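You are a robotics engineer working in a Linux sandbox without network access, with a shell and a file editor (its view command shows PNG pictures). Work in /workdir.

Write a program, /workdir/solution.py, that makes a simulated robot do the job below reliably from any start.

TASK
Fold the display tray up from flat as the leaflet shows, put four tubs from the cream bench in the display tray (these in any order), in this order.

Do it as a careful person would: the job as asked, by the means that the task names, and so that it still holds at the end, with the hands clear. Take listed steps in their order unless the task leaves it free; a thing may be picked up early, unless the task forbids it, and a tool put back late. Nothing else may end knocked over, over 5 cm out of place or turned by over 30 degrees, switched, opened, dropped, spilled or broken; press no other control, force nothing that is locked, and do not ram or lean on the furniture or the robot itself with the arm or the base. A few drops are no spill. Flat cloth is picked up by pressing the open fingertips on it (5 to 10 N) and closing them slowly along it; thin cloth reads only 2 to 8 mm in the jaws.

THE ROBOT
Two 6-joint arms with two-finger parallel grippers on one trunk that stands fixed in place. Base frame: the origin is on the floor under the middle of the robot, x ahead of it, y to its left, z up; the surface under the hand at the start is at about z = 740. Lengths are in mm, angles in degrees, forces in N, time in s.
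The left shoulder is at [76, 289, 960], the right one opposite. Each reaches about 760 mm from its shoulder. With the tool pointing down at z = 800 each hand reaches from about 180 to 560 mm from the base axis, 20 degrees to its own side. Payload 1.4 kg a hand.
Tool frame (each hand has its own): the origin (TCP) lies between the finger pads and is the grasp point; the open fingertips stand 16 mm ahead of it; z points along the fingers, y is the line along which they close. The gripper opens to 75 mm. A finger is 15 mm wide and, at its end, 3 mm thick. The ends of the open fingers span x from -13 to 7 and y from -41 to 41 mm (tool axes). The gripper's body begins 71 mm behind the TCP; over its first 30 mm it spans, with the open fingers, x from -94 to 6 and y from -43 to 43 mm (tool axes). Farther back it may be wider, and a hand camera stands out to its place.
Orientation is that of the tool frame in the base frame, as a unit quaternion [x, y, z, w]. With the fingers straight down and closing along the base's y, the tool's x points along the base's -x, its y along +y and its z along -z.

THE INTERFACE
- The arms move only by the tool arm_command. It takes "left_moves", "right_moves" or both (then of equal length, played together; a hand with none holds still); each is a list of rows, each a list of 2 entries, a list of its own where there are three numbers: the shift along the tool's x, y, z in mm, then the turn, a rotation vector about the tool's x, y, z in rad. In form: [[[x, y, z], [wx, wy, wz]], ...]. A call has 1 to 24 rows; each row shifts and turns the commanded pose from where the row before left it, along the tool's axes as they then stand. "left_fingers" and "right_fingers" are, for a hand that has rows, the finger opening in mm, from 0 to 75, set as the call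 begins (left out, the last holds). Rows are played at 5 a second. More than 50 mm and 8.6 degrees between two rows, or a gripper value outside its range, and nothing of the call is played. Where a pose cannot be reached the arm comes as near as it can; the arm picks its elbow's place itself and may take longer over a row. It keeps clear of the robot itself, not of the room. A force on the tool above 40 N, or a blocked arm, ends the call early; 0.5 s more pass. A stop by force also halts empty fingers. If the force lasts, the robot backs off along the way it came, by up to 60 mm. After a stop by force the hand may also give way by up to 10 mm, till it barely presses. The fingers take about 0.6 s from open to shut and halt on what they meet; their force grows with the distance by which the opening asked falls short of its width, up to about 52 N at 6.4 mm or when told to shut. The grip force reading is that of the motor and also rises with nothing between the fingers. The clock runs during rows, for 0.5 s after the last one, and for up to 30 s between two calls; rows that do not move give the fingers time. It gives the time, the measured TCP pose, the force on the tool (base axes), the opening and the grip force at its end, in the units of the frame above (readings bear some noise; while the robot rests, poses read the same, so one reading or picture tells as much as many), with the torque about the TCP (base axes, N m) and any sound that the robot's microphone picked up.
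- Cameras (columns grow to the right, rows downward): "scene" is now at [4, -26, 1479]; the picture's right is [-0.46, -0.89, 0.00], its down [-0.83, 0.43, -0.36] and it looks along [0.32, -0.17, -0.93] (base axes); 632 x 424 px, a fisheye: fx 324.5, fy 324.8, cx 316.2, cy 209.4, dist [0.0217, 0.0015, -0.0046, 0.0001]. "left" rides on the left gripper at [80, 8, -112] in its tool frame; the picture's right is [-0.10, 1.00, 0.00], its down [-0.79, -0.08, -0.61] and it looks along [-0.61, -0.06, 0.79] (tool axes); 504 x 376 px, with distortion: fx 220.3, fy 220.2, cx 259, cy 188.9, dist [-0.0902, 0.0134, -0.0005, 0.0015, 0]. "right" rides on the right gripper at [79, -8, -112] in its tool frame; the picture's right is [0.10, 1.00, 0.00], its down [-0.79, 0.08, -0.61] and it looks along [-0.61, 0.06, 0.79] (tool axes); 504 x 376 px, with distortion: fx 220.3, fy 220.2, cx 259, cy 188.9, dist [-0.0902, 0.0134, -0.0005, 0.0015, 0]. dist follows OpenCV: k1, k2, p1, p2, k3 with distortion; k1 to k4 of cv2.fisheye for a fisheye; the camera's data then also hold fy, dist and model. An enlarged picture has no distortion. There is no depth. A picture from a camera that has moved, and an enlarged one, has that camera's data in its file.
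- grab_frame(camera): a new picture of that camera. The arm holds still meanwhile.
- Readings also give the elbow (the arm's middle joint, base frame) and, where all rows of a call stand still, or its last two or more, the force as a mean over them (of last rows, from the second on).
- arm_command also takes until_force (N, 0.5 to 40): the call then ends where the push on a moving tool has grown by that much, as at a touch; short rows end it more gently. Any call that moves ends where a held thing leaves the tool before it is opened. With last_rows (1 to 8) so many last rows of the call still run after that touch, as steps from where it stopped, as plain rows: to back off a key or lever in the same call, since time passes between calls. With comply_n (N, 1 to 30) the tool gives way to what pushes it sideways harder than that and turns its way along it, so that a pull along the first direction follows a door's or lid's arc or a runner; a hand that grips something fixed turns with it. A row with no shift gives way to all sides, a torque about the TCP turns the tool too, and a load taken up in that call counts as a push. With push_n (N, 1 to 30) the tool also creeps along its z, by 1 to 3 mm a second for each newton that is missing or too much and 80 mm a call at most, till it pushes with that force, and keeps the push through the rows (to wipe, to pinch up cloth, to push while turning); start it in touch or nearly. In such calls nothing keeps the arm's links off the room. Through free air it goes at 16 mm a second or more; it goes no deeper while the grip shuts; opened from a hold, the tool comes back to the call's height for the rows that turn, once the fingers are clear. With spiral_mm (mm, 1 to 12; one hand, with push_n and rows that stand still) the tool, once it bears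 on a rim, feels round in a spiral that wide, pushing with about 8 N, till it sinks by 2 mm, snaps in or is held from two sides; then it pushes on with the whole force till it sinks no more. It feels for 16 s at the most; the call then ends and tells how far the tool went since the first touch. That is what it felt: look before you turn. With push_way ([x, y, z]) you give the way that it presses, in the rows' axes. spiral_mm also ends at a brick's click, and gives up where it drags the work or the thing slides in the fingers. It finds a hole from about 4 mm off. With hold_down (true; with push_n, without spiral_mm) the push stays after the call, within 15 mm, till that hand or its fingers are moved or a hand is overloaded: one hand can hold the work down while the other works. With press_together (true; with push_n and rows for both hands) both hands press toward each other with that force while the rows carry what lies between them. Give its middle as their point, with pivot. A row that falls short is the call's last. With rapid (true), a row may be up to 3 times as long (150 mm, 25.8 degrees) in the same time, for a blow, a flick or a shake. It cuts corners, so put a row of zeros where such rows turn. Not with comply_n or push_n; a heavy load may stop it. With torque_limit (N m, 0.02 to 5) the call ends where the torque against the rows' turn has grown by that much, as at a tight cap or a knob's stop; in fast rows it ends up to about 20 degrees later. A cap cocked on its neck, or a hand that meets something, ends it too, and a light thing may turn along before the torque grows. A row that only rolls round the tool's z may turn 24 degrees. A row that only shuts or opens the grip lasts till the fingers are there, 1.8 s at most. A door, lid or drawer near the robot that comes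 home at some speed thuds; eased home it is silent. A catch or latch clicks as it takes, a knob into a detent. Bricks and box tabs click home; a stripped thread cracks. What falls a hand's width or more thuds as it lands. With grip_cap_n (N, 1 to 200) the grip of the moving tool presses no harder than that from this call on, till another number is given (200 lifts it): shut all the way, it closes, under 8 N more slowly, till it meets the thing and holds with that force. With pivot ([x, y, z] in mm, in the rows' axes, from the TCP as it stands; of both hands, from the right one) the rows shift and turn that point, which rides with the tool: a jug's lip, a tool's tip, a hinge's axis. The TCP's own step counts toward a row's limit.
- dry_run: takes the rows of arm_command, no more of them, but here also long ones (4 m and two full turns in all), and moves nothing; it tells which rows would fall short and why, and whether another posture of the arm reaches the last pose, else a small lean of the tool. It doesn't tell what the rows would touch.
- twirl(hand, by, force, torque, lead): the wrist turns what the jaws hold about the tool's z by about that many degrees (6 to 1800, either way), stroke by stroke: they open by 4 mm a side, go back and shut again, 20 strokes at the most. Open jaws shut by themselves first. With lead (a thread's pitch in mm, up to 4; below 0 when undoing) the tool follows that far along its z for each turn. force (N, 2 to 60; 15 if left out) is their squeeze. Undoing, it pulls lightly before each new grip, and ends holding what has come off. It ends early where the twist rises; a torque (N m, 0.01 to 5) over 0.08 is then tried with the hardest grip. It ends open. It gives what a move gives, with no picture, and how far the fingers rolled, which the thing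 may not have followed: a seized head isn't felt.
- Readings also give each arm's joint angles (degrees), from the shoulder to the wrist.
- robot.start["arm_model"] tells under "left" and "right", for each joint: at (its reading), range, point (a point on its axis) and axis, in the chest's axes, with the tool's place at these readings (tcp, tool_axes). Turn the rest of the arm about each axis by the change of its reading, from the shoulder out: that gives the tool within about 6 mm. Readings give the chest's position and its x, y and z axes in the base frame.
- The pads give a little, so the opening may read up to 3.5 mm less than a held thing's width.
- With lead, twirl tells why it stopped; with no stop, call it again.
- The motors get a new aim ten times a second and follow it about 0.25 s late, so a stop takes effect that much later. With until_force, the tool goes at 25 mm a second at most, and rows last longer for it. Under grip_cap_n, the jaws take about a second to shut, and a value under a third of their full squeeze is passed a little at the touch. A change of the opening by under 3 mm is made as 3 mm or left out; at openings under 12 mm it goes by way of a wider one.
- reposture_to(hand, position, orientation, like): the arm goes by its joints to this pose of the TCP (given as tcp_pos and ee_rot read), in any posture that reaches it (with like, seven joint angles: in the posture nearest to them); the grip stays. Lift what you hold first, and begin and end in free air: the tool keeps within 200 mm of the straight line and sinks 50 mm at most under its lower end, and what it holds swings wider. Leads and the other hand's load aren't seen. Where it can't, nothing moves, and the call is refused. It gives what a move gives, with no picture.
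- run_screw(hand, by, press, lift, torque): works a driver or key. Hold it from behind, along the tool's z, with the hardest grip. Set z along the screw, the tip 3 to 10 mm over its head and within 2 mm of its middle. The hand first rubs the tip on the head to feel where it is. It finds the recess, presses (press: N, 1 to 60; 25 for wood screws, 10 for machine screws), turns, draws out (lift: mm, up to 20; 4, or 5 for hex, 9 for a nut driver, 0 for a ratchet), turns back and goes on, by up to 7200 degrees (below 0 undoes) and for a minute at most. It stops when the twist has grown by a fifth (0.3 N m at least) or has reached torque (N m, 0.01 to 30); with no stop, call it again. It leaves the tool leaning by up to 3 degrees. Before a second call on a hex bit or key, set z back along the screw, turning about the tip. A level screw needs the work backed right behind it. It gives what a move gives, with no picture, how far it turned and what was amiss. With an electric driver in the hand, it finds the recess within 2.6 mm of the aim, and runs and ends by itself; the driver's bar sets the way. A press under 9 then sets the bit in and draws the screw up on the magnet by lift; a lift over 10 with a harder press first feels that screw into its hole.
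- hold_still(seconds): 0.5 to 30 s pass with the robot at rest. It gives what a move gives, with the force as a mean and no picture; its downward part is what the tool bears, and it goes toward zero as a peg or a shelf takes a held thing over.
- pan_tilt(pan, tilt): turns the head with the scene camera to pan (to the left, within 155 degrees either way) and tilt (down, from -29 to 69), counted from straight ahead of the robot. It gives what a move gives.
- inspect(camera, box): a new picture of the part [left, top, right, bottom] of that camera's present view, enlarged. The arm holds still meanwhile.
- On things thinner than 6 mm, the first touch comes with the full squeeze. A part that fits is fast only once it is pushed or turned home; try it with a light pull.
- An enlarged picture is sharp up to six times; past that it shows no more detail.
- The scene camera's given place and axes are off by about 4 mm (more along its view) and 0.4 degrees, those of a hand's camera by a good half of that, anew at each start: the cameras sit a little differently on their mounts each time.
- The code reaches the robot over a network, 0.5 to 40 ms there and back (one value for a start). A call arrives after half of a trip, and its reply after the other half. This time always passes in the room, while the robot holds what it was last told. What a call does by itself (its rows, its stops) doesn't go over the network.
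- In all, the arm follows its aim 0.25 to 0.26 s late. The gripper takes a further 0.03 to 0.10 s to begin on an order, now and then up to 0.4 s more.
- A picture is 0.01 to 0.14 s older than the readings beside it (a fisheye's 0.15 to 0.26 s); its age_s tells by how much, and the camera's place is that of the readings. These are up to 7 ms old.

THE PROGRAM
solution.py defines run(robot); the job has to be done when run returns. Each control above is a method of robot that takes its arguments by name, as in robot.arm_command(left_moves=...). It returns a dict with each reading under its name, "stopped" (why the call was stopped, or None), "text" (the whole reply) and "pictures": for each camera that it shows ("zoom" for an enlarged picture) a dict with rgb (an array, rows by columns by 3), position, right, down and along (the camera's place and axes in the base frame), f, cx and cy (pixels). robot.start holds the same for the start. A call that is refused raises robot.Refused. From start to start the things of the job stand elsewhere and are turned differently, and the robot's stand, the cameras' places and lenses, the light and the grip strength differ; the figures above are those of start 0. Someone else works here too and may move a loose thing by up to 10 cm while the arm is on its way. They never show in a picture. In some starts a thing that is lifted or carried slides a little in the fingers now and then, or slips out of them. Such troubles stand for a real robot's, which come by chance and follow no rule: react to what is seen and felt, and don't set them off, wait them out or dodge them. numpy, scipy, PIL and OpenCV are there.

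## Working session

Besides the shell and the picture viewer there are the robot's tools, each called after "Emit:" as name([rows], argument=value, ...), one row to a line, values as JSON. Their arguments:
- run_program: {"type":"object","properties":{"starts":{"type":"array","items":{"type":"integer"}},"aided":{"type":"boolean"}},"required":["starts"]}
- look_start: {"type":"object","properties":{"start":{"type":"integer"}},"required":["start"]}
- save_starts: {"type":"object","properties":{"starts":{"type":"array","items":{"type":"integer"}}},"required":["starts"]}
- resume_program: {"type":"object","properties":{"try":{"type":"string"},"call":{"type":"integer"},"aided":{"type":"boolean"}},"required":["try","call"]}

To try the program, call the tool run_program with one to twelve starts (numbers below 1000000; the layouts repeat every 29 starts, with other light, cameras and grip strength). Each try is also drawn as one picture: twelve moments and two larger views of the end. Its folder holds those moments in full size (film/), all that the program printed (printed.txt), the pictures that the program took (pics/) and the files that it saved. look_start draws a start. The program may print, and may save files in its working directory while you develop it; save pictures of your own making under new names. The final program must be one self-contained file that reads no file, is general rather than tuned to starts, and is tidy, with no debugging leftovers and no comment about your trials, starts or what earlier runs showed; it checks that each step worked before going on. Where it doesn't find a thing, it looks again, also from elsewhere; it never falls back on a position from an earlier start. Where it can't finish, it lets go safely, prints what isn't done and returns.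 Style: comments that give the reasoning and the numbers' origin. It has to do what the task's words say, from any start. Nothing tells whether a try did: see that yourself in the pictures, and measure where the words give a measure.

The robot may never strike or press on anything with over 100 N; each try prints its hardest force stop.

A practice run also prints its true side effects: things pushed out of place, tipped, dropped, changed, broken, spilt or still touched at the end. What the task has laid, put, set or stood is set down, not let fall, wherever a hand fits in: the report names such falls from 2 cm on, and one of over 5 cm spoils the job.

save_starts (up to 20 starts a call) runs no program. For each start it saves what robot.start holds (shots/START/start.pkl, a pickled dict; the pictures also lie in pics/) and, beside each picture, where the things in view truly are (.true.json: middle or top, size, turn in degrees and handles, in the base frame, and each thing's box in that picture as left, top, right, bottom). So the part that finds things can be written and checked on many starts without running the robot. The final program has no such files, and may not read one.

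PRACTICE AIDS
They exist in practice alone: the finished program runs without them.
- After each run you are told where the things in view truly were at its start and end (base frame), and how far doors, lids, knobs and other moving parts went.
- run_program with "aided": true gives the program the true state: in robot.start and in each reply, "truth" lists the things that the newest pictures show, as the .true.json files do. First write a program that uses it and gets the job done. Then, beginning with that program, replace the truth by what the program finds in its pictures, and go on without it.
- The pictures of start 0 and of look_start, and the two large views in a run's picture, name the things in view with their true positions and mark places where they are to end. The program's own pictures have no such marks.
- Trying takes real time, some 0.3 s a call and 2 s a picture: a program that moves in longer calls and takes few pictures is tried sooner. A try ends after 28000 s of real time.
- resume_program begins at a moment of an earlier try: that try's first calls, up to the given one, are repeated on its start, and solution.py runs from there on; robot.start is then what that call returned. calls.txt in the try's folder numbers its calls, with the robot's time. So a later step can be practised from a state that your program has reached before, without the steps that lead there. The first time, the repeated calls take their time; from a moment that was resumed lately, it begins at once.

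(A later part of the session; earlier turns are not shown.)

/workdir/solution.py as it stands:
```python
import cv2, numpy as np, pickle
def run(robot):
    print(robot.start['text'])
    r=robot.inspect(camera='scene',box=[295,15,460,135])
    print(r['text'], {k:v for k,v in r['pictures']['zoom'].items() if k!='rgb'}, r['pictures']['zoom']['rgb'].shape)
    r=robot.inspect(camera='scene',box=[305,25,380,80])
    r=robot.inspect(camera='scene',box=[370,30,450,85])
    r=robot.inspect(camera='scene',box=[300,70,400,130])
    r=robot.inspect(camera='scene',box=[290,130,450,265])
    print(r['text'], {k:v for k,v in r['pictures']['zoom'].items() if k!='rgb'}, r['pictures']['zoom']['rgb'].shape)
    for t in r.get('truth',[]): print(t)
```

View /workdir/runs/003_start5/pics/001_zoom.png

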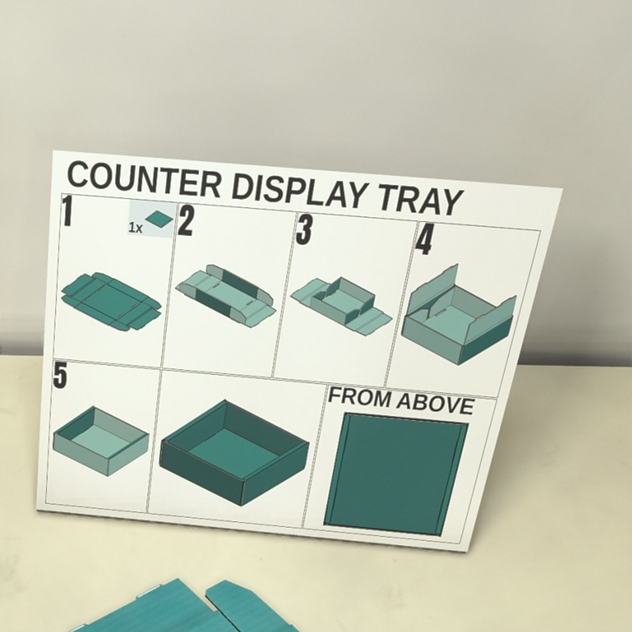

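View /workdir/runs/003_start5/pics/002_zoom.png

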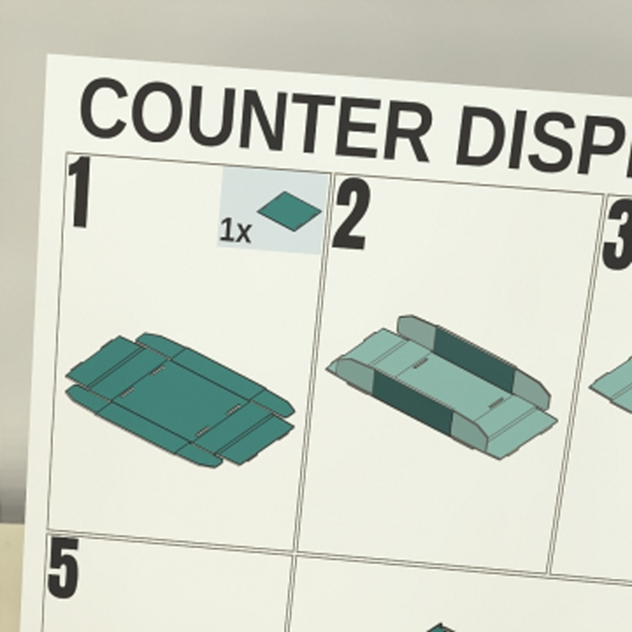

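View /workdir/runs/003_start5/pics/003_zoom.png

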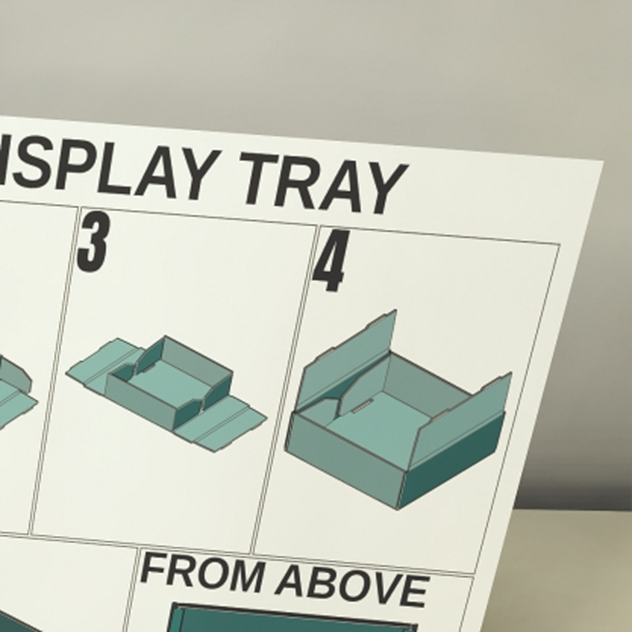

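View /workdir/runs/003_start5/pics/005_zoom.png

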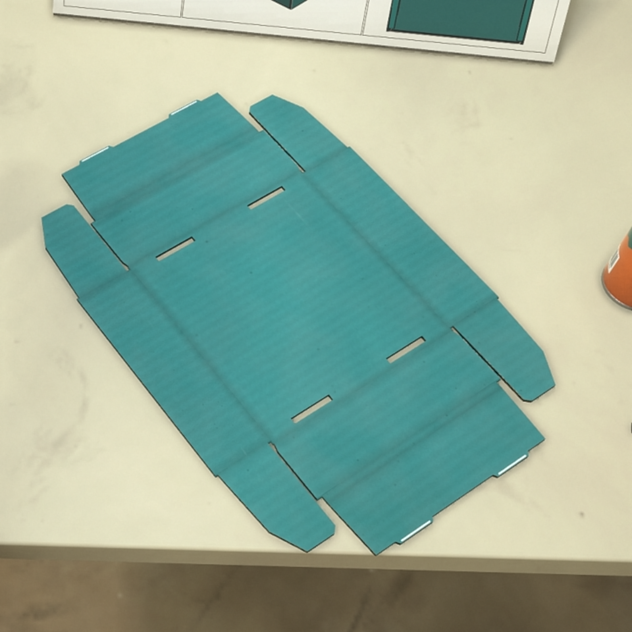

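View /workdir/runs/003_start5/film.png

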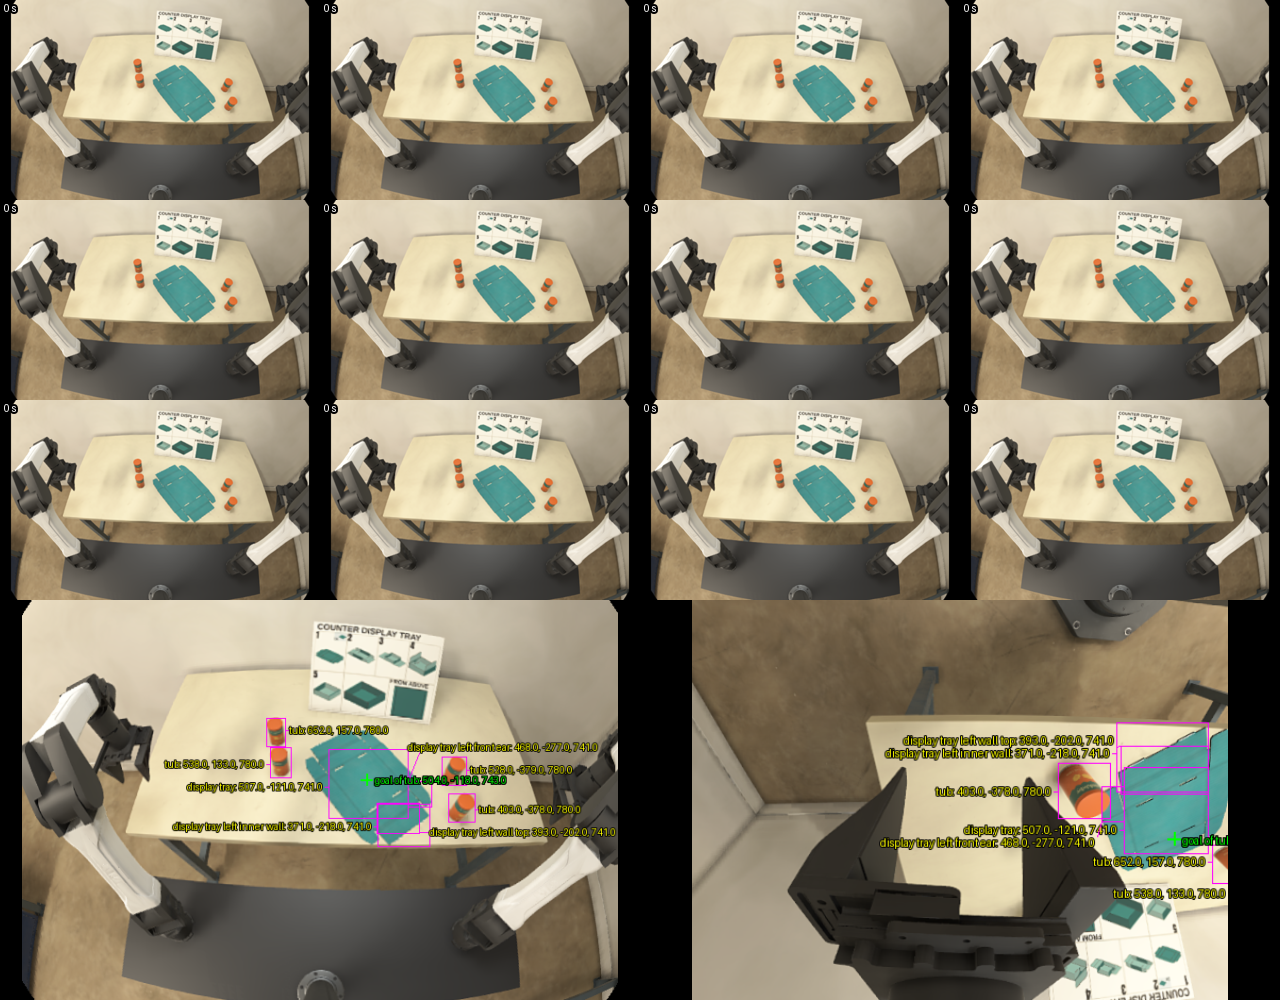

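```bash
cd /workdir; cat > geo.py <<'E'
import json,numpy as np,cv2,pickle
# part positions in the tray frame, averaged over starts
acc={}
for s in range(29):
    th={}
    for c in ['scene','left','right']:
        for t in json.load(open(f'shots/{s}/pics/000_{c}.true.json'))['things']: th[t['name']]=t
    tr=th['display tray'];a=np.radians(tr['yaw']);R=np.array([[np.cos(a),np.sin(a),0],[-np.sin(a),np.cos(a),0],[0,0,1]])
    c=np.array(tr['centre']);c[2]=740
    for n,t in th.items():
        for k in ('centre','pivot','top','handles'):
            if k in t and n!='tub': acc.setdefault((n,k),[]).append(R@(np.array(t[k]).reshape(-1)[:3]-c))
for k in sorted(acc): print(k,len(acc[k]),np.mean(acc[k],0).round(1))
p=json.load(open('runs/003_start5/pics/005_zoom.json'));im=cv2.imread('runs/003_start5/pics/005_zoom.png')
a=np.radians(35.3);S=3.5
X,Y=np.meshgrid(np.arange(-210,210,1/S),np.arange(140,-140,-1/S))
P=np.stack([507+X*np.cos(a)-Y*np.sin(a),-121+X*np.sin(a)+Y*np.cos(a),743+0*X],-1)-p['position']
z=P@p['along'];u=P@p['right']/z*p['f']+p['cx'];v=P@p['down']/z*p['f']+p['cy']
o=cv2.remap(im,u.astype('f4'),v.astype('f4'),cv2.INTER_CUBIC)
for x in range(-200,201,20):
    cv2.line(o,(int((x+210)*S),0),(int((x+210)*S),12),(0,0,255));cv2.putText(o,str(x),(int((x+210)*S)-12,24),0,.4,(0,0,255))
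for y in range(-120,121,20):
    cv2.line(o,(0,int((140-y)*S)),(12,int((140-y)*S)),(0,0,255));cv2.putText(o,str(y),(14,int((140-y)*S)+4),0,.4,(0,0,255))
cv2.imwrite('m.png',o)
E
python3 geo.py
```

```text
('display tray', 'centre') 29 [0. 0. 1.]
('display tray back wall', 'centre') 15 [  0.2 105.8   1. ]
('display tray back wall', 'pivot') 15 [ 0.1 81.7  1. ]
('display tray front wall', 'centre') 22 [-1.000e-01 -1.057e+02  1.000e+00]
('display tray front wall', 'pivot') 22 [ -0.1 -81.3   1. ]
('display tray inside', 'top') 29 [0. 4. 3.]
('display tray left back ear', 'centre') 18 [-121.3  104.5    1. ]
('display tray left back ear', 'handles') 18 [-154.2  100.4    1. ]
('display tray left back ear', 'pivot') 18 [-84.6 106.4   1. ]
('display tray left front ear', 'centre') 18 [-121.7 -104.4    1. ]
('display tray left front ear', 'handles') 18 [-154.5 -100.3    1. ]
('display tray left front ear', 'pivot') 18 [ -85.  -106.3    1. ]
('display tray left inner wall', 'centre') 22 [-1.668e+02  1.000e-01  1.000e+00]
('display tray left inner wall', 'handles') 22 [-1.823e+02  1.000e-01  1.000e+00]
('display tray left inner wall', 'pivot') 22 [-143.1    0.     1. ]
('display tray left outer wall', 'centre') 25 [-1.125e+02  1.000e-01  1.000e+00]
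('display tray left outer wall', 'pivot') 25 [-88.3   0.2   1. ]
('display tray left wall top', 'centre') 26 [-1.398e+02  1.000e-01  1.000e+00]
('display tray left wall top', 'pivot') 26 [-1.363e+02  1.000e-01  1.000e+00]
('display tray right back ear', 'centre') 18 [121.5 104.4   1. ]
('display tray right back ear', 'handles') 18 [154.4 100.4   1. ]
('display tray right back ear', 'pivot') 18 [ 84.9 106.4   1. ]
('display tray right front ear', 'centre') 19 [ 121.4 -104.2    1. ]
('display tray right front ear', 'handles') 19 [ 154.4 -100.2    1. ]
('display tray right front ear', 'pivot') 19 [  84.9 -106.2    1. ]
('display tray right inner wall', 'centre') 22 [166.8  -0.    1. ]
('display tray right inner wall', 'handles') 22 [ 1.824e+02 -1.000e-01  1.000e+00]
('display tray right inner wall', 'pivot') 22 [143.1   0.    1. ]
('display tray right outer wall', 'centre') 25 [ 1.124e+02 -1.000e-01  1.000e+00]
('display tray right outer wall', 'pivot') 25 [88.4 -0.   1. ]
('display tray right wall top', 'centre') 26 [ 1.399e+02 -1.000e-01  1.000e+00]
('display tray right wall top', 'pivot') 26 [136.3  -0.    1. ]
```

View /workdir/m.png

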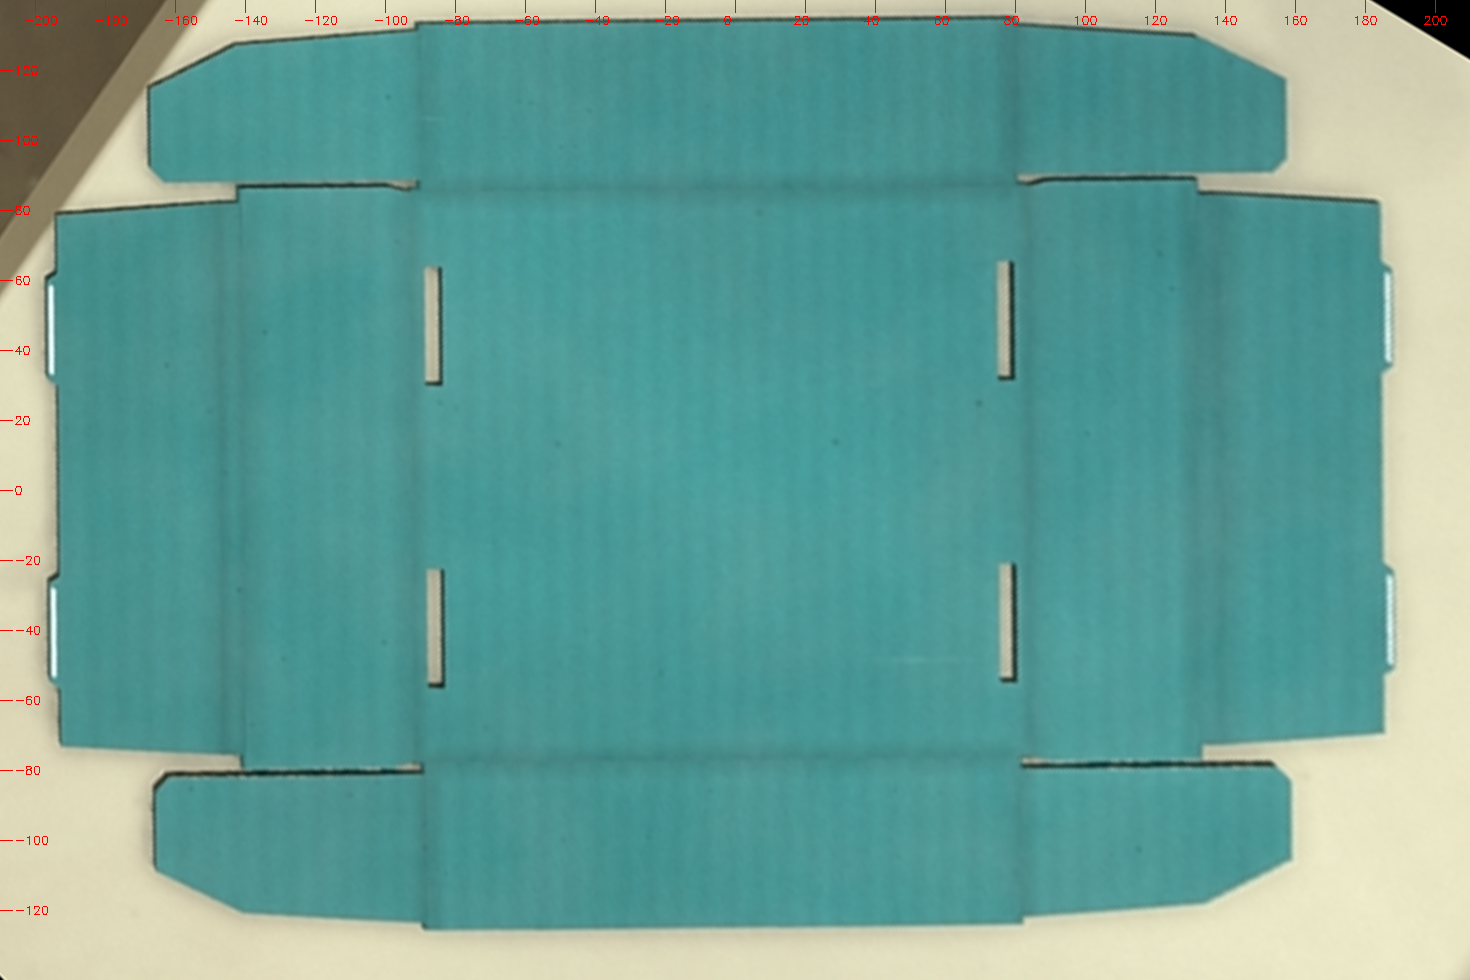

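```bash
mkdir -p /workdir/dev; cd /workdir; cat > dev/lib0.py <<'E'
import cv2, numpy as np, pickle, time
from scipy.spatial.transform import Rotation as Rot
np.set_printoptions(precision=1,suppress=True,linewidth=160)
def rv(v): return Rot.from_rotvec(np.asarray(v,float)).as_matrix()
def Rz(d): return rv([0,0,np.radians(d)])
def Ry(d): return rv([0,np.radians(d),0])
def Rx(d): return rv([np.radians(d),0,0])
DOWN=np.diag([-1.,1,-1])
def logR(R): return Rot.from_matrix(R).as_rotvec()
class B:
    def __init__(s,robot):
        s.r=robot; s.last=robot.start
        s.cmd={h:s.meas(h) for h in('left','right')}
    def meas(s,h):
        return np.array(s.last[h+'_tcp_pos'],float),Rot.from_quat(s.last[h+'_ee_rot']).as_matrix()
    def show(s,h,tag=''):
        p,R=s.meas(h);c,Rc=s.cmd[h]
        print(tag,h,'t',s.last['t'],'p',p,'err',p-c,'rot',np.degrees(logR(R@Rc.T)),'F',s.last[h+'_ft_force'],'T',s.last[h+'_ft_torque'],'w',s.last[h+'_gripper_width'],s.last['stopped'])
    def go(s,left=None,right=None,step=40,rstep=7.5,hold=0,**kw):
        tg={h:t for h,t in(('left',left),('right',right)) if t is not None}
        n=1
        for h,(p,R) in tg.items():
            c,Rc=s.cmd[h]
            n=max(n,int(np.ceil(np.linalg.norm(np.array(p)-c)/step)),int(np.ceil(np.degrees(np.linalg.norm(logR(Rc.T@R)))/rstep)))
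        rows={}
        for h,(p,R) in tg.items():
            c,Rc=s.cmd[h];w=logR(Rc.T@R)/n;d=(np.array(p,float)-c)/n
            rows[h]=[[((Rc@rv(w*i)).T@d).tolist(),w.tolist()] for i in range(n)]+[[[0,0,0],[0,0,0]]]*hold
            s.cmd[h]=(np.array(p,float),R)
        n+=hold
        for i in range(0,n,24):
            s.last=s.r.arm_command(**{h+'_moves':rows[h][i:i+24] for h in rows},**kw)
            if s.last['stopped']: break
        return s.last
E
cat > dev/e1.py <<'E'
def run(robot):
    b=B(robot)
    r=b.go(right=([400,-150,950],DOWN));b.show('right');print(r['text']);print(r['pictures'].keys())
    for i in range(3):
        b.go(right=b.cmd['right']);b.show('right','still')
    for i in range(6):
        b.go(right=(b.cmd['right'][0]+[0,2,0],DOWN));b.show('right','+y')
    for i in range(6):
        b.go(right=(b.cmd['right'][0]+[0,-2,0],DOWN));b.show('right','-y')
    for i in range(6):
        b.go(right=(b.cmd['right'][0]+[0,0,2],DOWN));b.show('right','+z')
    for i in range(6):
        b.go(right=(b.cmd['right'][0]+[0,0,-2],DOWN));b.show('right','-z')
    for i in range(6):
        b.go(right=(b.cmd['right'][0]+[2,0,0],DOWN));b.show('right','+x')
    for i in range(6):
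        b.go(right=(b.cmd['right'][0]+[-2,0,0],DOWN));b.show('right','-x')
    b.go(right=([400,-50,950],Rz(90)@DOWN),right_fingers=75);b.show('right')
    robot.inspect(camera='scene',box=[250,100,450,300])
    b.go(right=([400,-50,1000],Rz(90)@DOWN@Rx(-50)),right_fingers=0);b.show('right')
    robot.inspect(camera='scene',box=[250,100,450,300])
E
cat dev/lib0.py dev/e1.py > solution.py
```

```text
(no output)
```

Emit:
run_program(starts=[5], aided=true)

```text
start 5: the program ran to its end; ended at 35 s after 44 calls; force stops 0; side effects: none; picture: runs/004_start5/film.png
truly, at the start (base frame, mm): display tray middle [507.0, -121.0, 741.0], turned 35.0 degrees; tub middle [538.0, 133.0, 780.0], turned -118.0 degrees; display tray inside top [504.0, -118.0, 743.0], turned 35.0 degrees; tub middle [652.0, 157.0, 780.0], turned -66.0 degrees; tub middle [528.0, -379.0, 780.0], turned -60.0 degrees; tub middle [403.0, -378.0, 780.0], turned -79.0 degrees; display tray left front ear middle [468.0, -277.0, 741.0], turned to 0.0 degrees (shut 90.0, open 0.0); display tray left inner wall middle [371.0, -218.0, 741.0], turned to 0.0 degrees (shut 90.0, open 0.0); display tray left wall top middle [393.0, -202.0, 741.0], turned to 0.0 degrees (shut 90.0, open 0.0)
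truly, at the end (base frame, mm): display tray middle [507.0, -121.0, 741.0], turned 35.0 degrees; tub middle [538.0, 133.0, 780.0], turned -118.0 degrees; display tray inside top [504.0, -118.0, 743.0], turned 35.0 degrees; tub middle [652.0, 157.0, 780.0], turned -66.0 degrees; display tray back wall middle [445.0, -35.0, 741.0], turned to 0.0 degrees (shut 90.0, open 0.0); display tray left back ear middle [347.0, -107.0, 741.0], turned to 0.0 degrees (shut 90.0, open 0.0); display tray left outer wall middle [415.0, -186.0, 741.0], turned to 0.0 degrees (shut 90.0, open 0.0); display tray left wall top middle [393.0, -202.0, 741.0], turned to 0.0 degrees (shut 90.0, open 0.0); display tray left inner wall middle [371.0, -218.0, 741.0], turned to 0.0 degrees (shut 90.0, open 0.0); display tray right back ear middle [545.0, 34.0, 741.0], turned to 0.0 degrees (shut 90.0, open 0.0); display tray right outer wall middle [598.0, -56.0, 741.0], turned to 0.0 degrees (shut 90.0, open 0.0); display tray right wall top middle [621.0, -40.0, 741.0], turned to 0.0 degrees (shut 90.0, open 0.0); display tray front wall middle [568.0, -207.0, 741.0], turned to 0.0 degrees (shut 90.0, open 0.0); display tray left front ear middle [468.0, -277.0, 741.0], turned to 0.0 degrees (shut 90.0, open 0.0); display tray right inner wall middle [642.0, -24.0, 741.0], turned to 0.0 degrees (shut 90.0, open 0.0); display tray right front ear middle [666.0, -136.0, 741.0], turned to 0.0 degrees (shut 90.0, open 0.0)
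truly, parts that move: display tray left front ear turns from 90 (shut) to 0 (open) degrees: 0 at the start, 0 to 0 on the way, 0 at the end; display tray left inner wall turns from 90 (shut) to 0 (open) degrees: 0 at the start, 0 to 0 on the way, 0 at the end; display tray left wall top turns from 90 (shut) to 0 (open) degrees: 0 at the start, 0 to 0 on the way, 0 at the end; display tray left outer wall turns from 90 (shut) to 0 (open) degrees: 0 at the start, 0 to 0 on the way, 0 at the end; display tray left back ear turns from 90 (shut) to 0 (open) degrees: 0 at the start, 0 to 0 on the way, 0 at the end; display tray back wall turns from 90 (shut) to 0 (open) degrees: 0 at the start, 0 to 0 on the way, 0 at the end; display tray front wall turns from 90 (shut) to 0 (open) degrees: 0 at the start, 0 to 0 on the way, 0 at the end; display tray right outer wall turns from 90 (shut) to 0 (open) degrees: 0 at the start, 0 to 0 on the way, 0 at the end
0.5] F [2.9, 1.8, 2.0] T [0.0, 0.04, -0.06] w 75.0 None
-z right t 20.4 p [ 399.  -149.3  955.3] err [-1.   0.7 -0.7] rot [ 0.   0.3 -0.5] F [3.4, 2.0, 1.3] T [0.02, 0.02, -0.03] w 75.0 None
-z right t 21.1 p [ 398.9 -149.4  953.1] err [-1.1  0.6 -0.9] rot [ 0.   0.3 -0.5] F [3.9, 1.7, 1.2] T [0.01, 0.08, -0.03] w 75.0 None
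-z right t 21.8 p [ 398.7 -149.7  951.3] err [-1.3  0.3 -0.7] rot [-0.1  0.5 -0.5] F [5.1, 2.2, 0.9] T [0.0, 0.07, -0.06] w 75.0 None
-z right t 22.5 p [ 398.1 -149.9  947.8] err [-1.9  0.1 -2.2] rot [-0.1  0.6 -0.5] F [6.6, 3.9, 0.9] T [0.01, 0.02, -0.06] w 75.0 None
+x right t 23.3 p [ 400.7 -149.5  949.4] err [-1.3  0.5 -0.6] rot [ 0.1  0.1 -0.5] F [-4.1, -1.4, -1.7] T [0.01, -0.02, -0.06] w 75.0 None
+x right t 24.0 p [ 404.8 -149.6  950.4] err [0.8 0.4 0.4] rot [ 0.3 -0.3 -0.5] F [-6.4, -1.8, -1.5] T [0.01, 0.0, -0.04] w 75.0 None
+x right t 24.7 p [ 406.7 -148.8  950.2] err [0.7 1.2 0.2] rot [ 0.3 -0.3 -0.5] F [-5.0, -1.4, -1.6] T [0.02, -0.02, -0.04] w 75.0 None
+x right t 25.4 p [ 408.2 -148.2  949.8] err [ 0.2  1.8 -0.2] rot [ 0.2 -0.3 -0.5] F [-5.9, -1.6, -1.7] T [0.01, -0.06, -0.02] w 75.0 None
+x right t 26.2 p [ 409.8 -148.3  950.4] err [-0.2  1.7  0.4] rot [ 0.3 -0.3 -0.5] F [-4.9, -2.3, -1.7] T [0.01, -0.01, -0.06] w 75.0 None
+x right t 26.9 p [ 412.2 -147.7  950. ] err [0.2 2.3 0. ] rot [ 0.3 -0.3 -0.5] F [-6.9, -1.8, -1.6] T [0.02, -0.04, -0.03] w 75.0 None
-x right t 27.6 p [ 410.4 -148.6  949. ] err [ 0.4  1.4 -1. ] rot [ 0.1  0.  -0.5] F [3.7, 1.4, 1.0] T [0.0, 0.01, -0.04] w 75.0 None
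-x right t 28.4 p [ 406.6 -150.2  947.2] err [-1.4 -0.2 -2.8] rot [-0.1  0.6 -0.5] F [5.0, 2.4, 1.5] T [-0.04, 0.01, -0.02] w 75.0 None
-x right t 29.1 p [ 404.4 -150.4  947.6] err [-1.6 -0.4 -2.4] rot [-0.1  0.6 -0.3] F [5.5, 2.2, 0.7] T [0.02, 0.04, -0.03] w 75.0 None
-x right t 29.8 p [ 402.1 -150.8  947.1] err [-1.9 -0.8 -2.9] rot [-0.1  0.7 -0.3] F [6.0, 1.8, 0.9] T [0.01, 0.02, -0.02] w 75.0 None
-x right t 30.5 p [ 401.4 -150.5  947.7] err [-0.6 -0.5 -2.3] rot [-0.1  0.5 -0.3] F [6.7, 2.1, 0.7] T [0.0, 0.01, -0.02] w 75.0 None
-x right t 31.2 p [ 398.  -151.5  947.2] err [-2.  -1.5 -2.8] rot [-0.1  0.6 -0.2] F [5.9, 2.6, 1.8] T [0.04, 0.04, -0.03] w 75.0 None
 right t 34.2 p [399.3 -48.3 949.7] err [-0.7  1.7 -0.3] rot [ 0.4 -0.1 -1.9] F [-3.9, -3.6, -2.3] T [0.03, -0.02, -0.06] w 75.0 None
 right t 35.5 p [404.1 -46.4 951.5] err [  4.1   3.6 -48.5] rot [  0.2 -49.5  -0.8] F [-4.9, -5.2, -3.3] T [0.06, -0.14, -0.03] w 0.0 None
```

```bash
cd /workdir; head -48 runs/004_start5/printed.txt | cut -c1-170; ls runs/004_start5/pics | tail -8; ls runs/004_start5/pics | wc -l; python3 -c "
import cv2,numpy as np,glob
f=sorted(glob.glob('runs/004_start5/pics/*zoom.png'))
cv2.imwrite('m.png',np.hstack([cv2.imread(x) for x in f]))"
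```

```text
 right t 2.9 p [ 400.  -148.5  949.3] err [ 0.   1.5 -0.7] rot [ 0.5 -0.9  1.4] F [-3.8, -2.3, -0.7] T [-0.05, -0.04, 0.04] w 75.0 None
t: 2.9
left_tcp_pos: [369.3, 458.7, 951.6]
left_ee_rot: [-0.005, 1.0, 0.005, 0.003]
left_ft_force: [-0.1, -0.1, 0.0]
left_ft_torque: [-0.03, -0.03, 0.04]
left_gripper_width: 75.0
left_grip_force: 0.0
left_joint angles: [-24.1, 25.4, 0.0, 79.8, 74.3, 90.4, -23.5]
left_elbow: [181.9, 354.0, 1197.9]
right_tcp_pos: [400.0, -148.5, 949.3]
right_ee_rot: [-0.012, 1.0, 0.004, 0.008]
right_ft_force: [-3.8, -2.3, -0.7]
right_ft_torque: [-0.05, -0.04, 0.04]
right_gripper_width: 75.0
right_grip_force: 0.0
right_joint angles: [21.6, 31.3, 0.0, 71.5, 76.3, 89.9, 20.3]
right_elbow: [206.0, -242.1, 1186.0]
right joints allow a turn about the tool's z of: [100.0, -140.0]
chest position: [-0.0, -0.0, 960.0]
chest axes: [[1.0, 0.0, 0.0], [0.0, 1.0, 0.0], [0.0, 0.0, 1.0]]
head pan, tilt: [2.0, 60.6]
dict_keys([])
still right t 3.7 p [ 397.8 -148.3  949.7] err [-2.2  1.7 -0.3] rot [ 0.3 -0.3  0.7] F [-4.5, -1.9, -1.3] T [0.03, -0.01, 0.07] w 75.0 None
still right t 4.4 p [ 397.8 -148.3  949.8] err [-2.2  1.7 -0.2] rot [ 0.3 -0.3  0.7] F [-4.8, -1.8, -1.2] T [0.01, -0.03, 0.06] w 75.0 None
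still right t 5.1 p [ 397.8 -148.3  949.8] err [-2.2  1.7 -0.2] rot [ 0.3 -0.3  0.7] F [-4.2, -2.2, -2.0] T [0.02, -0.01, 0.02] w 75.0 None
+y right t 5.8 p [ 398.3 -147.1  949.4] err [-1.7  0.9 -0.6] rot [ 0.2 -0.2  0.6] F [-5.8, -2.2, -1.9] T [0.01, -0.02, 0.06] w 75.0 None
+y right t 6.6 p [ 399.9 -145.5  950.1] err [-0.1  0.5  0.1] rot [ 0.3 -0.3  0.6] F [-6.1, -3.5, -1.5] T [0.03, -0.01, 0.04] w 75.0 None
+y right t 7.3 p [ 399.2 -144.1  949.7] err [-0.8 -0.1 -0.3] rot [ 0.3 -0.3  0.6] F [-5.7, -2.8, -2.0] T [0.02, -0.02, 0.07] w 75.0 None
+y right t 8.0 p [ 400.2 -141.8  949.8] err [ 0.2  0.2 -0.2] rot [ 0.3 -0.3  0.6] F [-5.9, -3.4, -2.0] T [0.03, -0.04, 0.06] w 75.0 None
+y right t 8.8 p [ 399.4 -140.5  950.1] err [-0.6 -0.5  0.1] rot [ 0.3 -0.3  0.5] F [-4.7, -2.6, -1.8] T [0.05, 0.02, 0.05] w 75.0 None
+y right t 9.5 p [ 400.2 -137.6  949.5] err [ 0.2  0.4 -0.5] rot [ 0.3 -0.3  0.5] F [-5.7, -3.1, -1.8] T [0.02, -0.01, 0.07] w 75.0 None
-y right t 10.2 p [ 400.6 -139.1  949.7] err [ 0.6  0.9 -0.3] rot [ 0.3 -0.3  0.3] F [-4.1, -1.8, -0.9] T [0.03, -0.04, 0.04] w 75.0 None
-y right t 10.9 p [ 401.1 -140.8  949.9] err [ 1.1  1.2 -0.1] rot [ 0.3 -0.3  0.1] F [3.4, 0.7, 0.8] T [0.04, -0.01, 0.0] w 75.0 None
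-y right t 11.7 p [ 401.5 -142.3  949.7] err [ 1.5  1.7 -0.3] rot [ 0.2 -0.2 -0.1] F [3.1, 1.7, 0.5] T [0.08, 0.01, 0.0] w 75.0 None
-y right t 12.4 p [ 401.5 -143.8  949.5] err [ 1.5  2.2 -0.5] rot [ 0.2 -0.1 -0.3] F [2.8, 1.8, 0.8] T [0.02, -0.05, -0.07] w 75.0 None
-y right t 13.1 p [ 400.2 -145.7  947.9] err [ 0.2  2.3 -2.1] rot [ 0.   0.3 -0.5] F [6.0, 2.6, 1.5] T [-0.05, 0.01, -0.04] w 75.0 None
-y right t 13.8 p [ 398.7 -148.3  947.2] err [-1.3  1.7 -2.8] rot [-0.1  0.6 -0.5] F [5.9, 2.7, 1.8] T [0.0, 0.04, -0.04] w 75.0 None
+z right t 14.6 p [ 398.4 -148.4  947.6] err [-1.6  1.6 -4.4] rot [-0.1  0.6 -0.5] F [1.2, 0.9, -2.1] T [0.01, -0.01, -0.04] w 75.0 None
+z right t 15.3 p [ 400.  -148.2  950.1] err [ 0.   1.8 -3.9] rot [ 0.1  0.2 -0.5] F [1.1, 1.1, -0.9] T [0.01, -0.02, -0.05] w 75.0 None
+z right t 16.0 p [ 400.2 -148.1  952.4] err [ 0.2  1.9 -3.6] rot [ 0.1  0.  -0.5] F [-0.5, 0.7, -1.4] T [0.05, -0.01, 0.01] w 75.0 None
+z right t 16.7 p [ 400.3 -148.6  954.9] err [ 0.3  1.4 -3.1] rot [ 0.1  0.1 -0.5] F [-0.6, -0.9, -2.4] T [-0.01, 0.0, -0.05] w 75.0 None
+z right t 17.5 p [ 400.5 -148.2  957.5] err [ 0.5  1.8 -2.5] rot [ 0.2 -0.1 -0.5] F [-2.2, 0.1, -2.3] T [0.04, -0.02, -0.01] w 75.0 None
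+z right t 18.2 p [ 401.2 -148.7  959.7] err [ 1.2  1.3 -2.3] rot [ 0.2 -0.1 -0.5] F [-3.4, 0.0, -3.0] T [0.03, -0.01, -0.07] w 75.0 None
-z right t 18.9 p [ 399.5 -149.5  958.5] err [-0.5  0.5 -1.5] rot [ 0.   0.2 -0.5] F [4.8, 2.8, 1.7] T [0.01, 0.01, -0.04] w 75.0 None
-z right t 19.6 p [ 399.4 -149.4  957.8] err [-0.6  0.6 -0.2] rot [ 0.   0.3 -0.5] F [2.9, 1.8, 2.0] T [0.0, 0.04, -0.06] w 75.0 None
-z right t 20.4 p [ 399.  -149.3  955.3] err [-1.   0.7 -0.7] rot [ 0.   0.3 -0.5] F [3.4, 2.0, 1.3] T [0.02, 0.02, -0.03] w 75.0 None
-z right t 21.1 p [ 398.9 -149.4  953.1] err [-1.1  0.6 -0.9] rot [ 0.   0.3 -0.5] F [3.9, 1.7, 1.2] T [0.01, 0.08, -0.03] w 75.0 None
000_right.json
000_right.png
000_scene.json
000_scene.png
048_zoom.json
048_zoom.png
050_zoom.json
050_zoom.png
10
```

View /workdir/m.png

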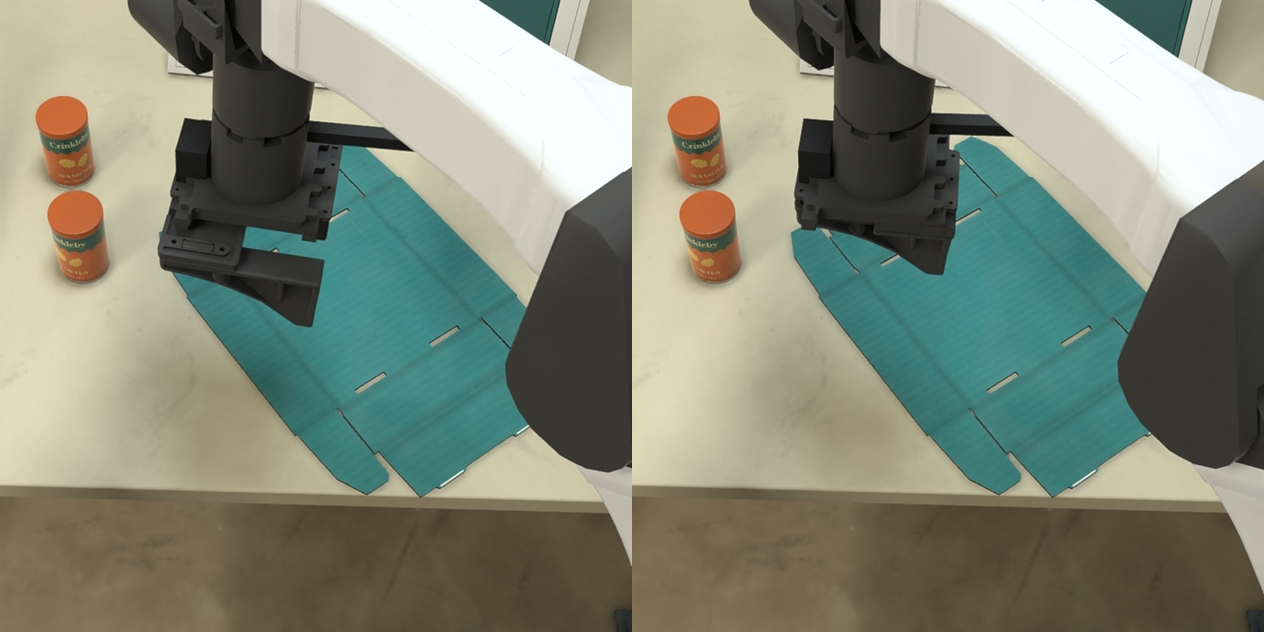

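```bash
cd /workdir; cat > dev/kin.py <<'E'
class Kin:
    """Six-joint chain from robot.start['arm_model'] (the third listed joint is fixed)."""
    IDX=[0,1,3,4,5,6]
    def __init__(s,m,chest):
        s.q0=np.radians(np.array(m['at'])[s.IDX]); s.lim=np.radians(np.array(m['range'])[s.IDX])
        s.pt=np.array(m['point'],float)[s.IDX]+chest
        s.ax=np.array(m['axis'],float)[s.IDX]; s.ax/=np.linalg.norm(s.ax,axis=1)[:,None]
        s.p0=np.array(m['tcp'],float)+chest
        U,_,V=np.linalg.svd(np.array(m['tool_axes'],float).T); s.R0=U@V
    def chain(s,q):
        R=np.eye(3);t=np.zeros(3);pts=[];axs=[]
        for a,p,d in zip(s.ax,s.pt,q-s.q0):
            pw=R@p+t; pts.append(pw); axs.append(R@a)
            R=R@cv2.Rodrigues(a*d)[0]; t=pw-R@p
        return R@s.p0+t,R@s.R0,np.array(pts),np.array(axs)
    def fk(s,q): return s.chain(q)[:2]
    def jac(s,q):
        p,R,pts,axs=s.chain(q)
        return p,R,np.vstack([np.cross(axs,p-pts).T,axs.T])
    def ik(s,p,R,q=None):
        q=(s.q0 if q is None else q).copy();W=np.array([1,1,1,200,200,200.])
        for i in range(60):
            pc,Rc,J=s.jac(q); e=np.r_[p-pc,cv2.Rodrigues(R@Rc.T)[0].ravel()]*W
            if np.abs(e).max()<.02: break
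            J=J*W[:,None]; d=np.linalg.solve(J.T@J+25*np.eye(6),J.T@e)
            q=q+d*min(1,.4/np.abs(d).max())
        return q,np.abs(e).max()
    def margin(s,q): return np.degrees(np.minimum(q-s.lim[:,0],s.lim[:,1]-q))
E
cat > t.py <<'E'
exec(open('dev/lib0.py').read());exec(open('dev/kin.py').read())
st=pickle.load(open('shots/5/start.pkl','rb'))
K={h:Kin(st['arm_model'][h],np.array(st['chest position'])) for h in('left','right')}
k=K['right']
p,R=k.fk(np.radians([21.6, 31.3,71.5, 76.3, 89.9, 20.3]));print(p,Rot.from_matrix(R).as_quat()*1000)
for P in ([300,0,760],[400,0,760],[500,0,760],[600,0,760],[400,-150,760],[400,150,760],[500,150,760]):
    P=np.array(P,float);out=[]
    for az in range(0,360,45):
        best=None;q=None
        for t in range(0,91,5):
            # fingers lean toward azimuth az; tool y lies in the tilt plane
            ok=False
            for flip in (90,-90):
                R=Rz(az)@Ry(-t)@Rz(flip)@DOWN
                q,e=k.ik(P,R,np.radians([20,40,70,50,90,0]))
                if e<.1 and k.margin(q).min()>1: ok=True
            if ok: best=t
            else: break
        out.append(best)
    q,e=k.ik(P,DOWN,np.radians([20,40,70,50,90,0]))
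    print(P,out,np.degrees(q))
E
python3 t.py
cat > dev/e2.py <<'E'
def run(robot):
    b=B(robot)
    cam=np.array(robot.start['pictures']['scene']['position'])
    def shot(R,f):
        P=np.array([330,-60,1020.])
        try:
            r=robot.reposture_to(hand='right',position=P.tolist(),orientation=Rot.from_matrix(R).as_quat().tolist());b.last=r;b.cmd['right']=(P,R)
        except robot.Refused as e: print('ref',e);return
        b.go(right=(P,R),right_fingers=f,hold=3);b.show('right')
        z=robot.inspect(camera='scene',box=[300,150,450,300])
        pickle.dump((b.last,z),open('shot%d.pkl'%len(L),'wb'));L.append(0)
    L=[]
    d=np.array([330,-60,1020.])-cam;d/=np.linalg.norm(d)
    z=np.array([0,1.,0]);z-=d*(z@d);z/=np.linalg.norm(z)
    for f in (75,0):
        for x in (-d,np.cross(d,z),-np.cross(d,z),d):
            shot(np.c_[x,np.cross(z,x),z],f)
    robot.grab_frame(camera='right')
E
cat dev/lib0.py dev/e2.py > solution.py
```

```text
[ 400.  -148.7  948.9] [-11.3 999.9   3.6   7. ]
[300.   0. 760.] [85, 60, 80, 70, 35, 30, 35, 60] [46.6 45.2 93.9 40.9 90.  46.6]
[400.   0. 760.] [85, 70, 85, 40, 15, 15, 15, 55] [38.  61.  63.1 55.9 90.  38. ]
[500.   0. 760.] [None, 80, None, None, None, 0, None, None] [31.8 79.1 27.4 72.8 90.  31.9]
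[600.   0. 760.] [None, None, None, None, None, None, None, None] [27.2 81.1 24.2 72.6 90.  27.3]
[ 400. -150.  760.] [70, 65, 85, 45, 35, 35, 45, 85] [21.3 45.  94.2 40.8 90.  21.3]
[400. 150. 760.] [None, None, None, None, None, None, None, None] [49.5 94.2 -3.4 87.7 90.  49.7]
[500. 150. 760.] [None, None, None, None, None, None, None, None] [42.9 81.2 24.2 72.5 90.  43.1]
```

Emit:
run_program(starts=[5])

```text
start 5: the program ran to its end; ended at 11 s after 17 calls; force stops 0; side effects: none; picture: runs/005_start5/film.png
truly, at the start (base frame, mm): display tray middle [507.0, -121.0, 741.0], turned 35.0 degrees; tub middle [538.0, 133.0, 780.0], turned -118.0 degrees; display tray inside top [504.0, -118.0, 743.0], turned 35.0 degrees; tub middle [652.0, 157.0, 780.0], turned -66.0 degrees; tub middle [528.0, -379.0, 780.0], turned -60.0 degrees; tub middle [403.0, -378.0, 780.0], turned -79.0 degrees; display tray left front ear middle [468.0, -277.0, 741.0], turned to 0.0 degrees (shut 90.0, open 0.0); display tray left inner wall middle [371.0, -218.0, 741.0], turned to 0.0 degrees (shut 90.0, open 0.0); display tray left wall top middle [393.0, -202.0, 741.0], turned to 0.0 degrees (shut 90.0, open 0.0)
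truly, at the end (base frame, mm): display tray middle [507.0, -121.0, 741.0], turned 35.0 degrees; tub middle [538.0, 133.0, 780.0], turned -118.0 degrees; tub middle [652.0, 157.0, 780.0], turned -66.0 degrees; tub middle [403.0, -378.0, 780.0], turned -79.0 degrees; display tray left back ear middle [347.0, -107.0, 741.0], turned to 0.0 degrees (shut 90.0, open 0.0); display tray back wall middle [445.0, -35.0, 741.0], turned to 0.0 degrees (shut 90.0, open 0.0); display tray left outer wall middle [415.0, -186.0, 741.0], turned to 0.0 degrees (shut 90.0, open 0.0); display tray left wall top middle [393.0, -202.0, 741.0], turned to 0.0 degrees (shut 90.0, open 0.0); display tray left inner wall middle [371.0, -218.0, 741.0], turned to 0.0 degrees (shut 90.0, open 0.0); display tray right back ear middle [545.0, 34.0, 741.0], turned to 0.0 degrees (shut 90.0, open 0.0); display tray left front ear middle [468.0, -277.0, 741.0], turned to 0.0 degrees (shut 90.0, open 0.0); display tray right outer wall middle [598.0, -56.0, 741.0], turned to 0.0 degrees (shut 90.0, open 0.0); display tray front wall middle [568.0, -207.0, 741.0], turned to 0.0 degrees (shut 90.0, open 0.0); display tray right wall top middle [621.0, -40.0, 741.0], turned to 0.0 degrees (shut 90.0, open 0.0); display tray right inner wall middle [642.0, -24.0, 741.0], turned to 0.0 degrees (shut 90.0, open 0.0); display tray right front ear middle [666.0, -136.0, 741.0], turned to 0.0 degrees (shut 90.0, open 0.0)
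truly, parts that move: display tray left front ear turns from 90 (shut) to 0 (open) degrees: 0 at the start, 0 to 0 on the way, 0 at the end; display tray left inner wall turns from 90 (shut) to 0 (open) degrees: 0 at the start, 0 to 0 on the way, 0 at the end; display tray left wall top turns from 90 (shut) to 0 (open) degrees: 0 at the start, 0 to 0 on the way, 0 at the end; display tray left back ear turns from 90 (shut) to 0 (open) degrees: 0 at the start, 0 to 0 on the way, 0 at the end; display tray back wall turns from 90 (shut) to 0 (open) degrees: 0 at the start, 0 to 0 on the way, 0 at the end; display tray left outer wall turns from 90 (shut) to 0 (open) degrees: 0 at the start, 0 to 0 on the way, 0 at the end; display tray right back ear turns from 90 (shut) to 0 (open) degrees: 0 at the start, 0 to 0 on the way, 0 at the end; display tray right outer wall turns from 90 (shut) to 0 (open) degrees: 0 at the start, 0 to 0 on the way, 0 at the end
ref it found no way there; nothing moved
ref it found no way there; nothing moved
 right t 2.8 p [ 331.1  -60.2 1017.3] err [ 1.1 -0.2 -2.7] rot [-0.3 -0.  -0.3] F [0.3, 0.5, -1.3] T [-0.02, -0.01, -0.03] w 75.0 None
 right t 5.5 p [ 328.6  -59.7 1017.8] err [-1.4  0.3 -2.2] rot [-0.1  1.1  0.1] F [3.2, 0.7, -0.8] T [0.0, 0.11, 0.06] w 75.0 None
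ref it found no way there; nothing moved
ref it found no way there; nothing moved
 right t 8.5 p [ 331.3  -60.  1019.6] err [ 1.3  0.  -0.4] rot [-0.3  0.1 -0.3] F [-1.8, 0.2, -1.8] T [0.0, -0.02, -0.06] w 0.0 None
 right t 11.2 p [ 328.6  -59.7 1019. ] err [-1.4  0.3 -1. ] rot [-0.1  0.7  0.3] F [3.3, 0.7, 0.8] T [0.04, 0.08, 0.07] w 0.0 None
```

```bash
cd /workdir; ls runs/005_start5 runs/005_start5/pics; python3 -c "
import cv2,numpy as np,glob
f=sorted(glob.glob('runs/005_start5/pics/*zoom.png'))
I=[cv2.imread(x) for x in f]
o=np.vstack([np.hstack(I[:2]),np.hstack(I[2:])])
cv2.imwrite('m.png',((o/255.)**.6*255).astype('u1'))"
```

```text
runs/005_start5:
calls.txt
film
film.png
pics
printed.txt
shot0.pkl
shot1.pkl
shot2.pkl
shot3.pkl
solution.py

runs/005_start5/pics:
000_left.json
000_left.png
000_right.json
000_right.png
000_scene.json
000_scene.png
005_zoom.json
005_zoom.png
009_zoom.json
009_zoom.png
014_zoom.json
014_zoom.png
018_zoom.json
018_zoom.png
019_right.json
019_right.png
```

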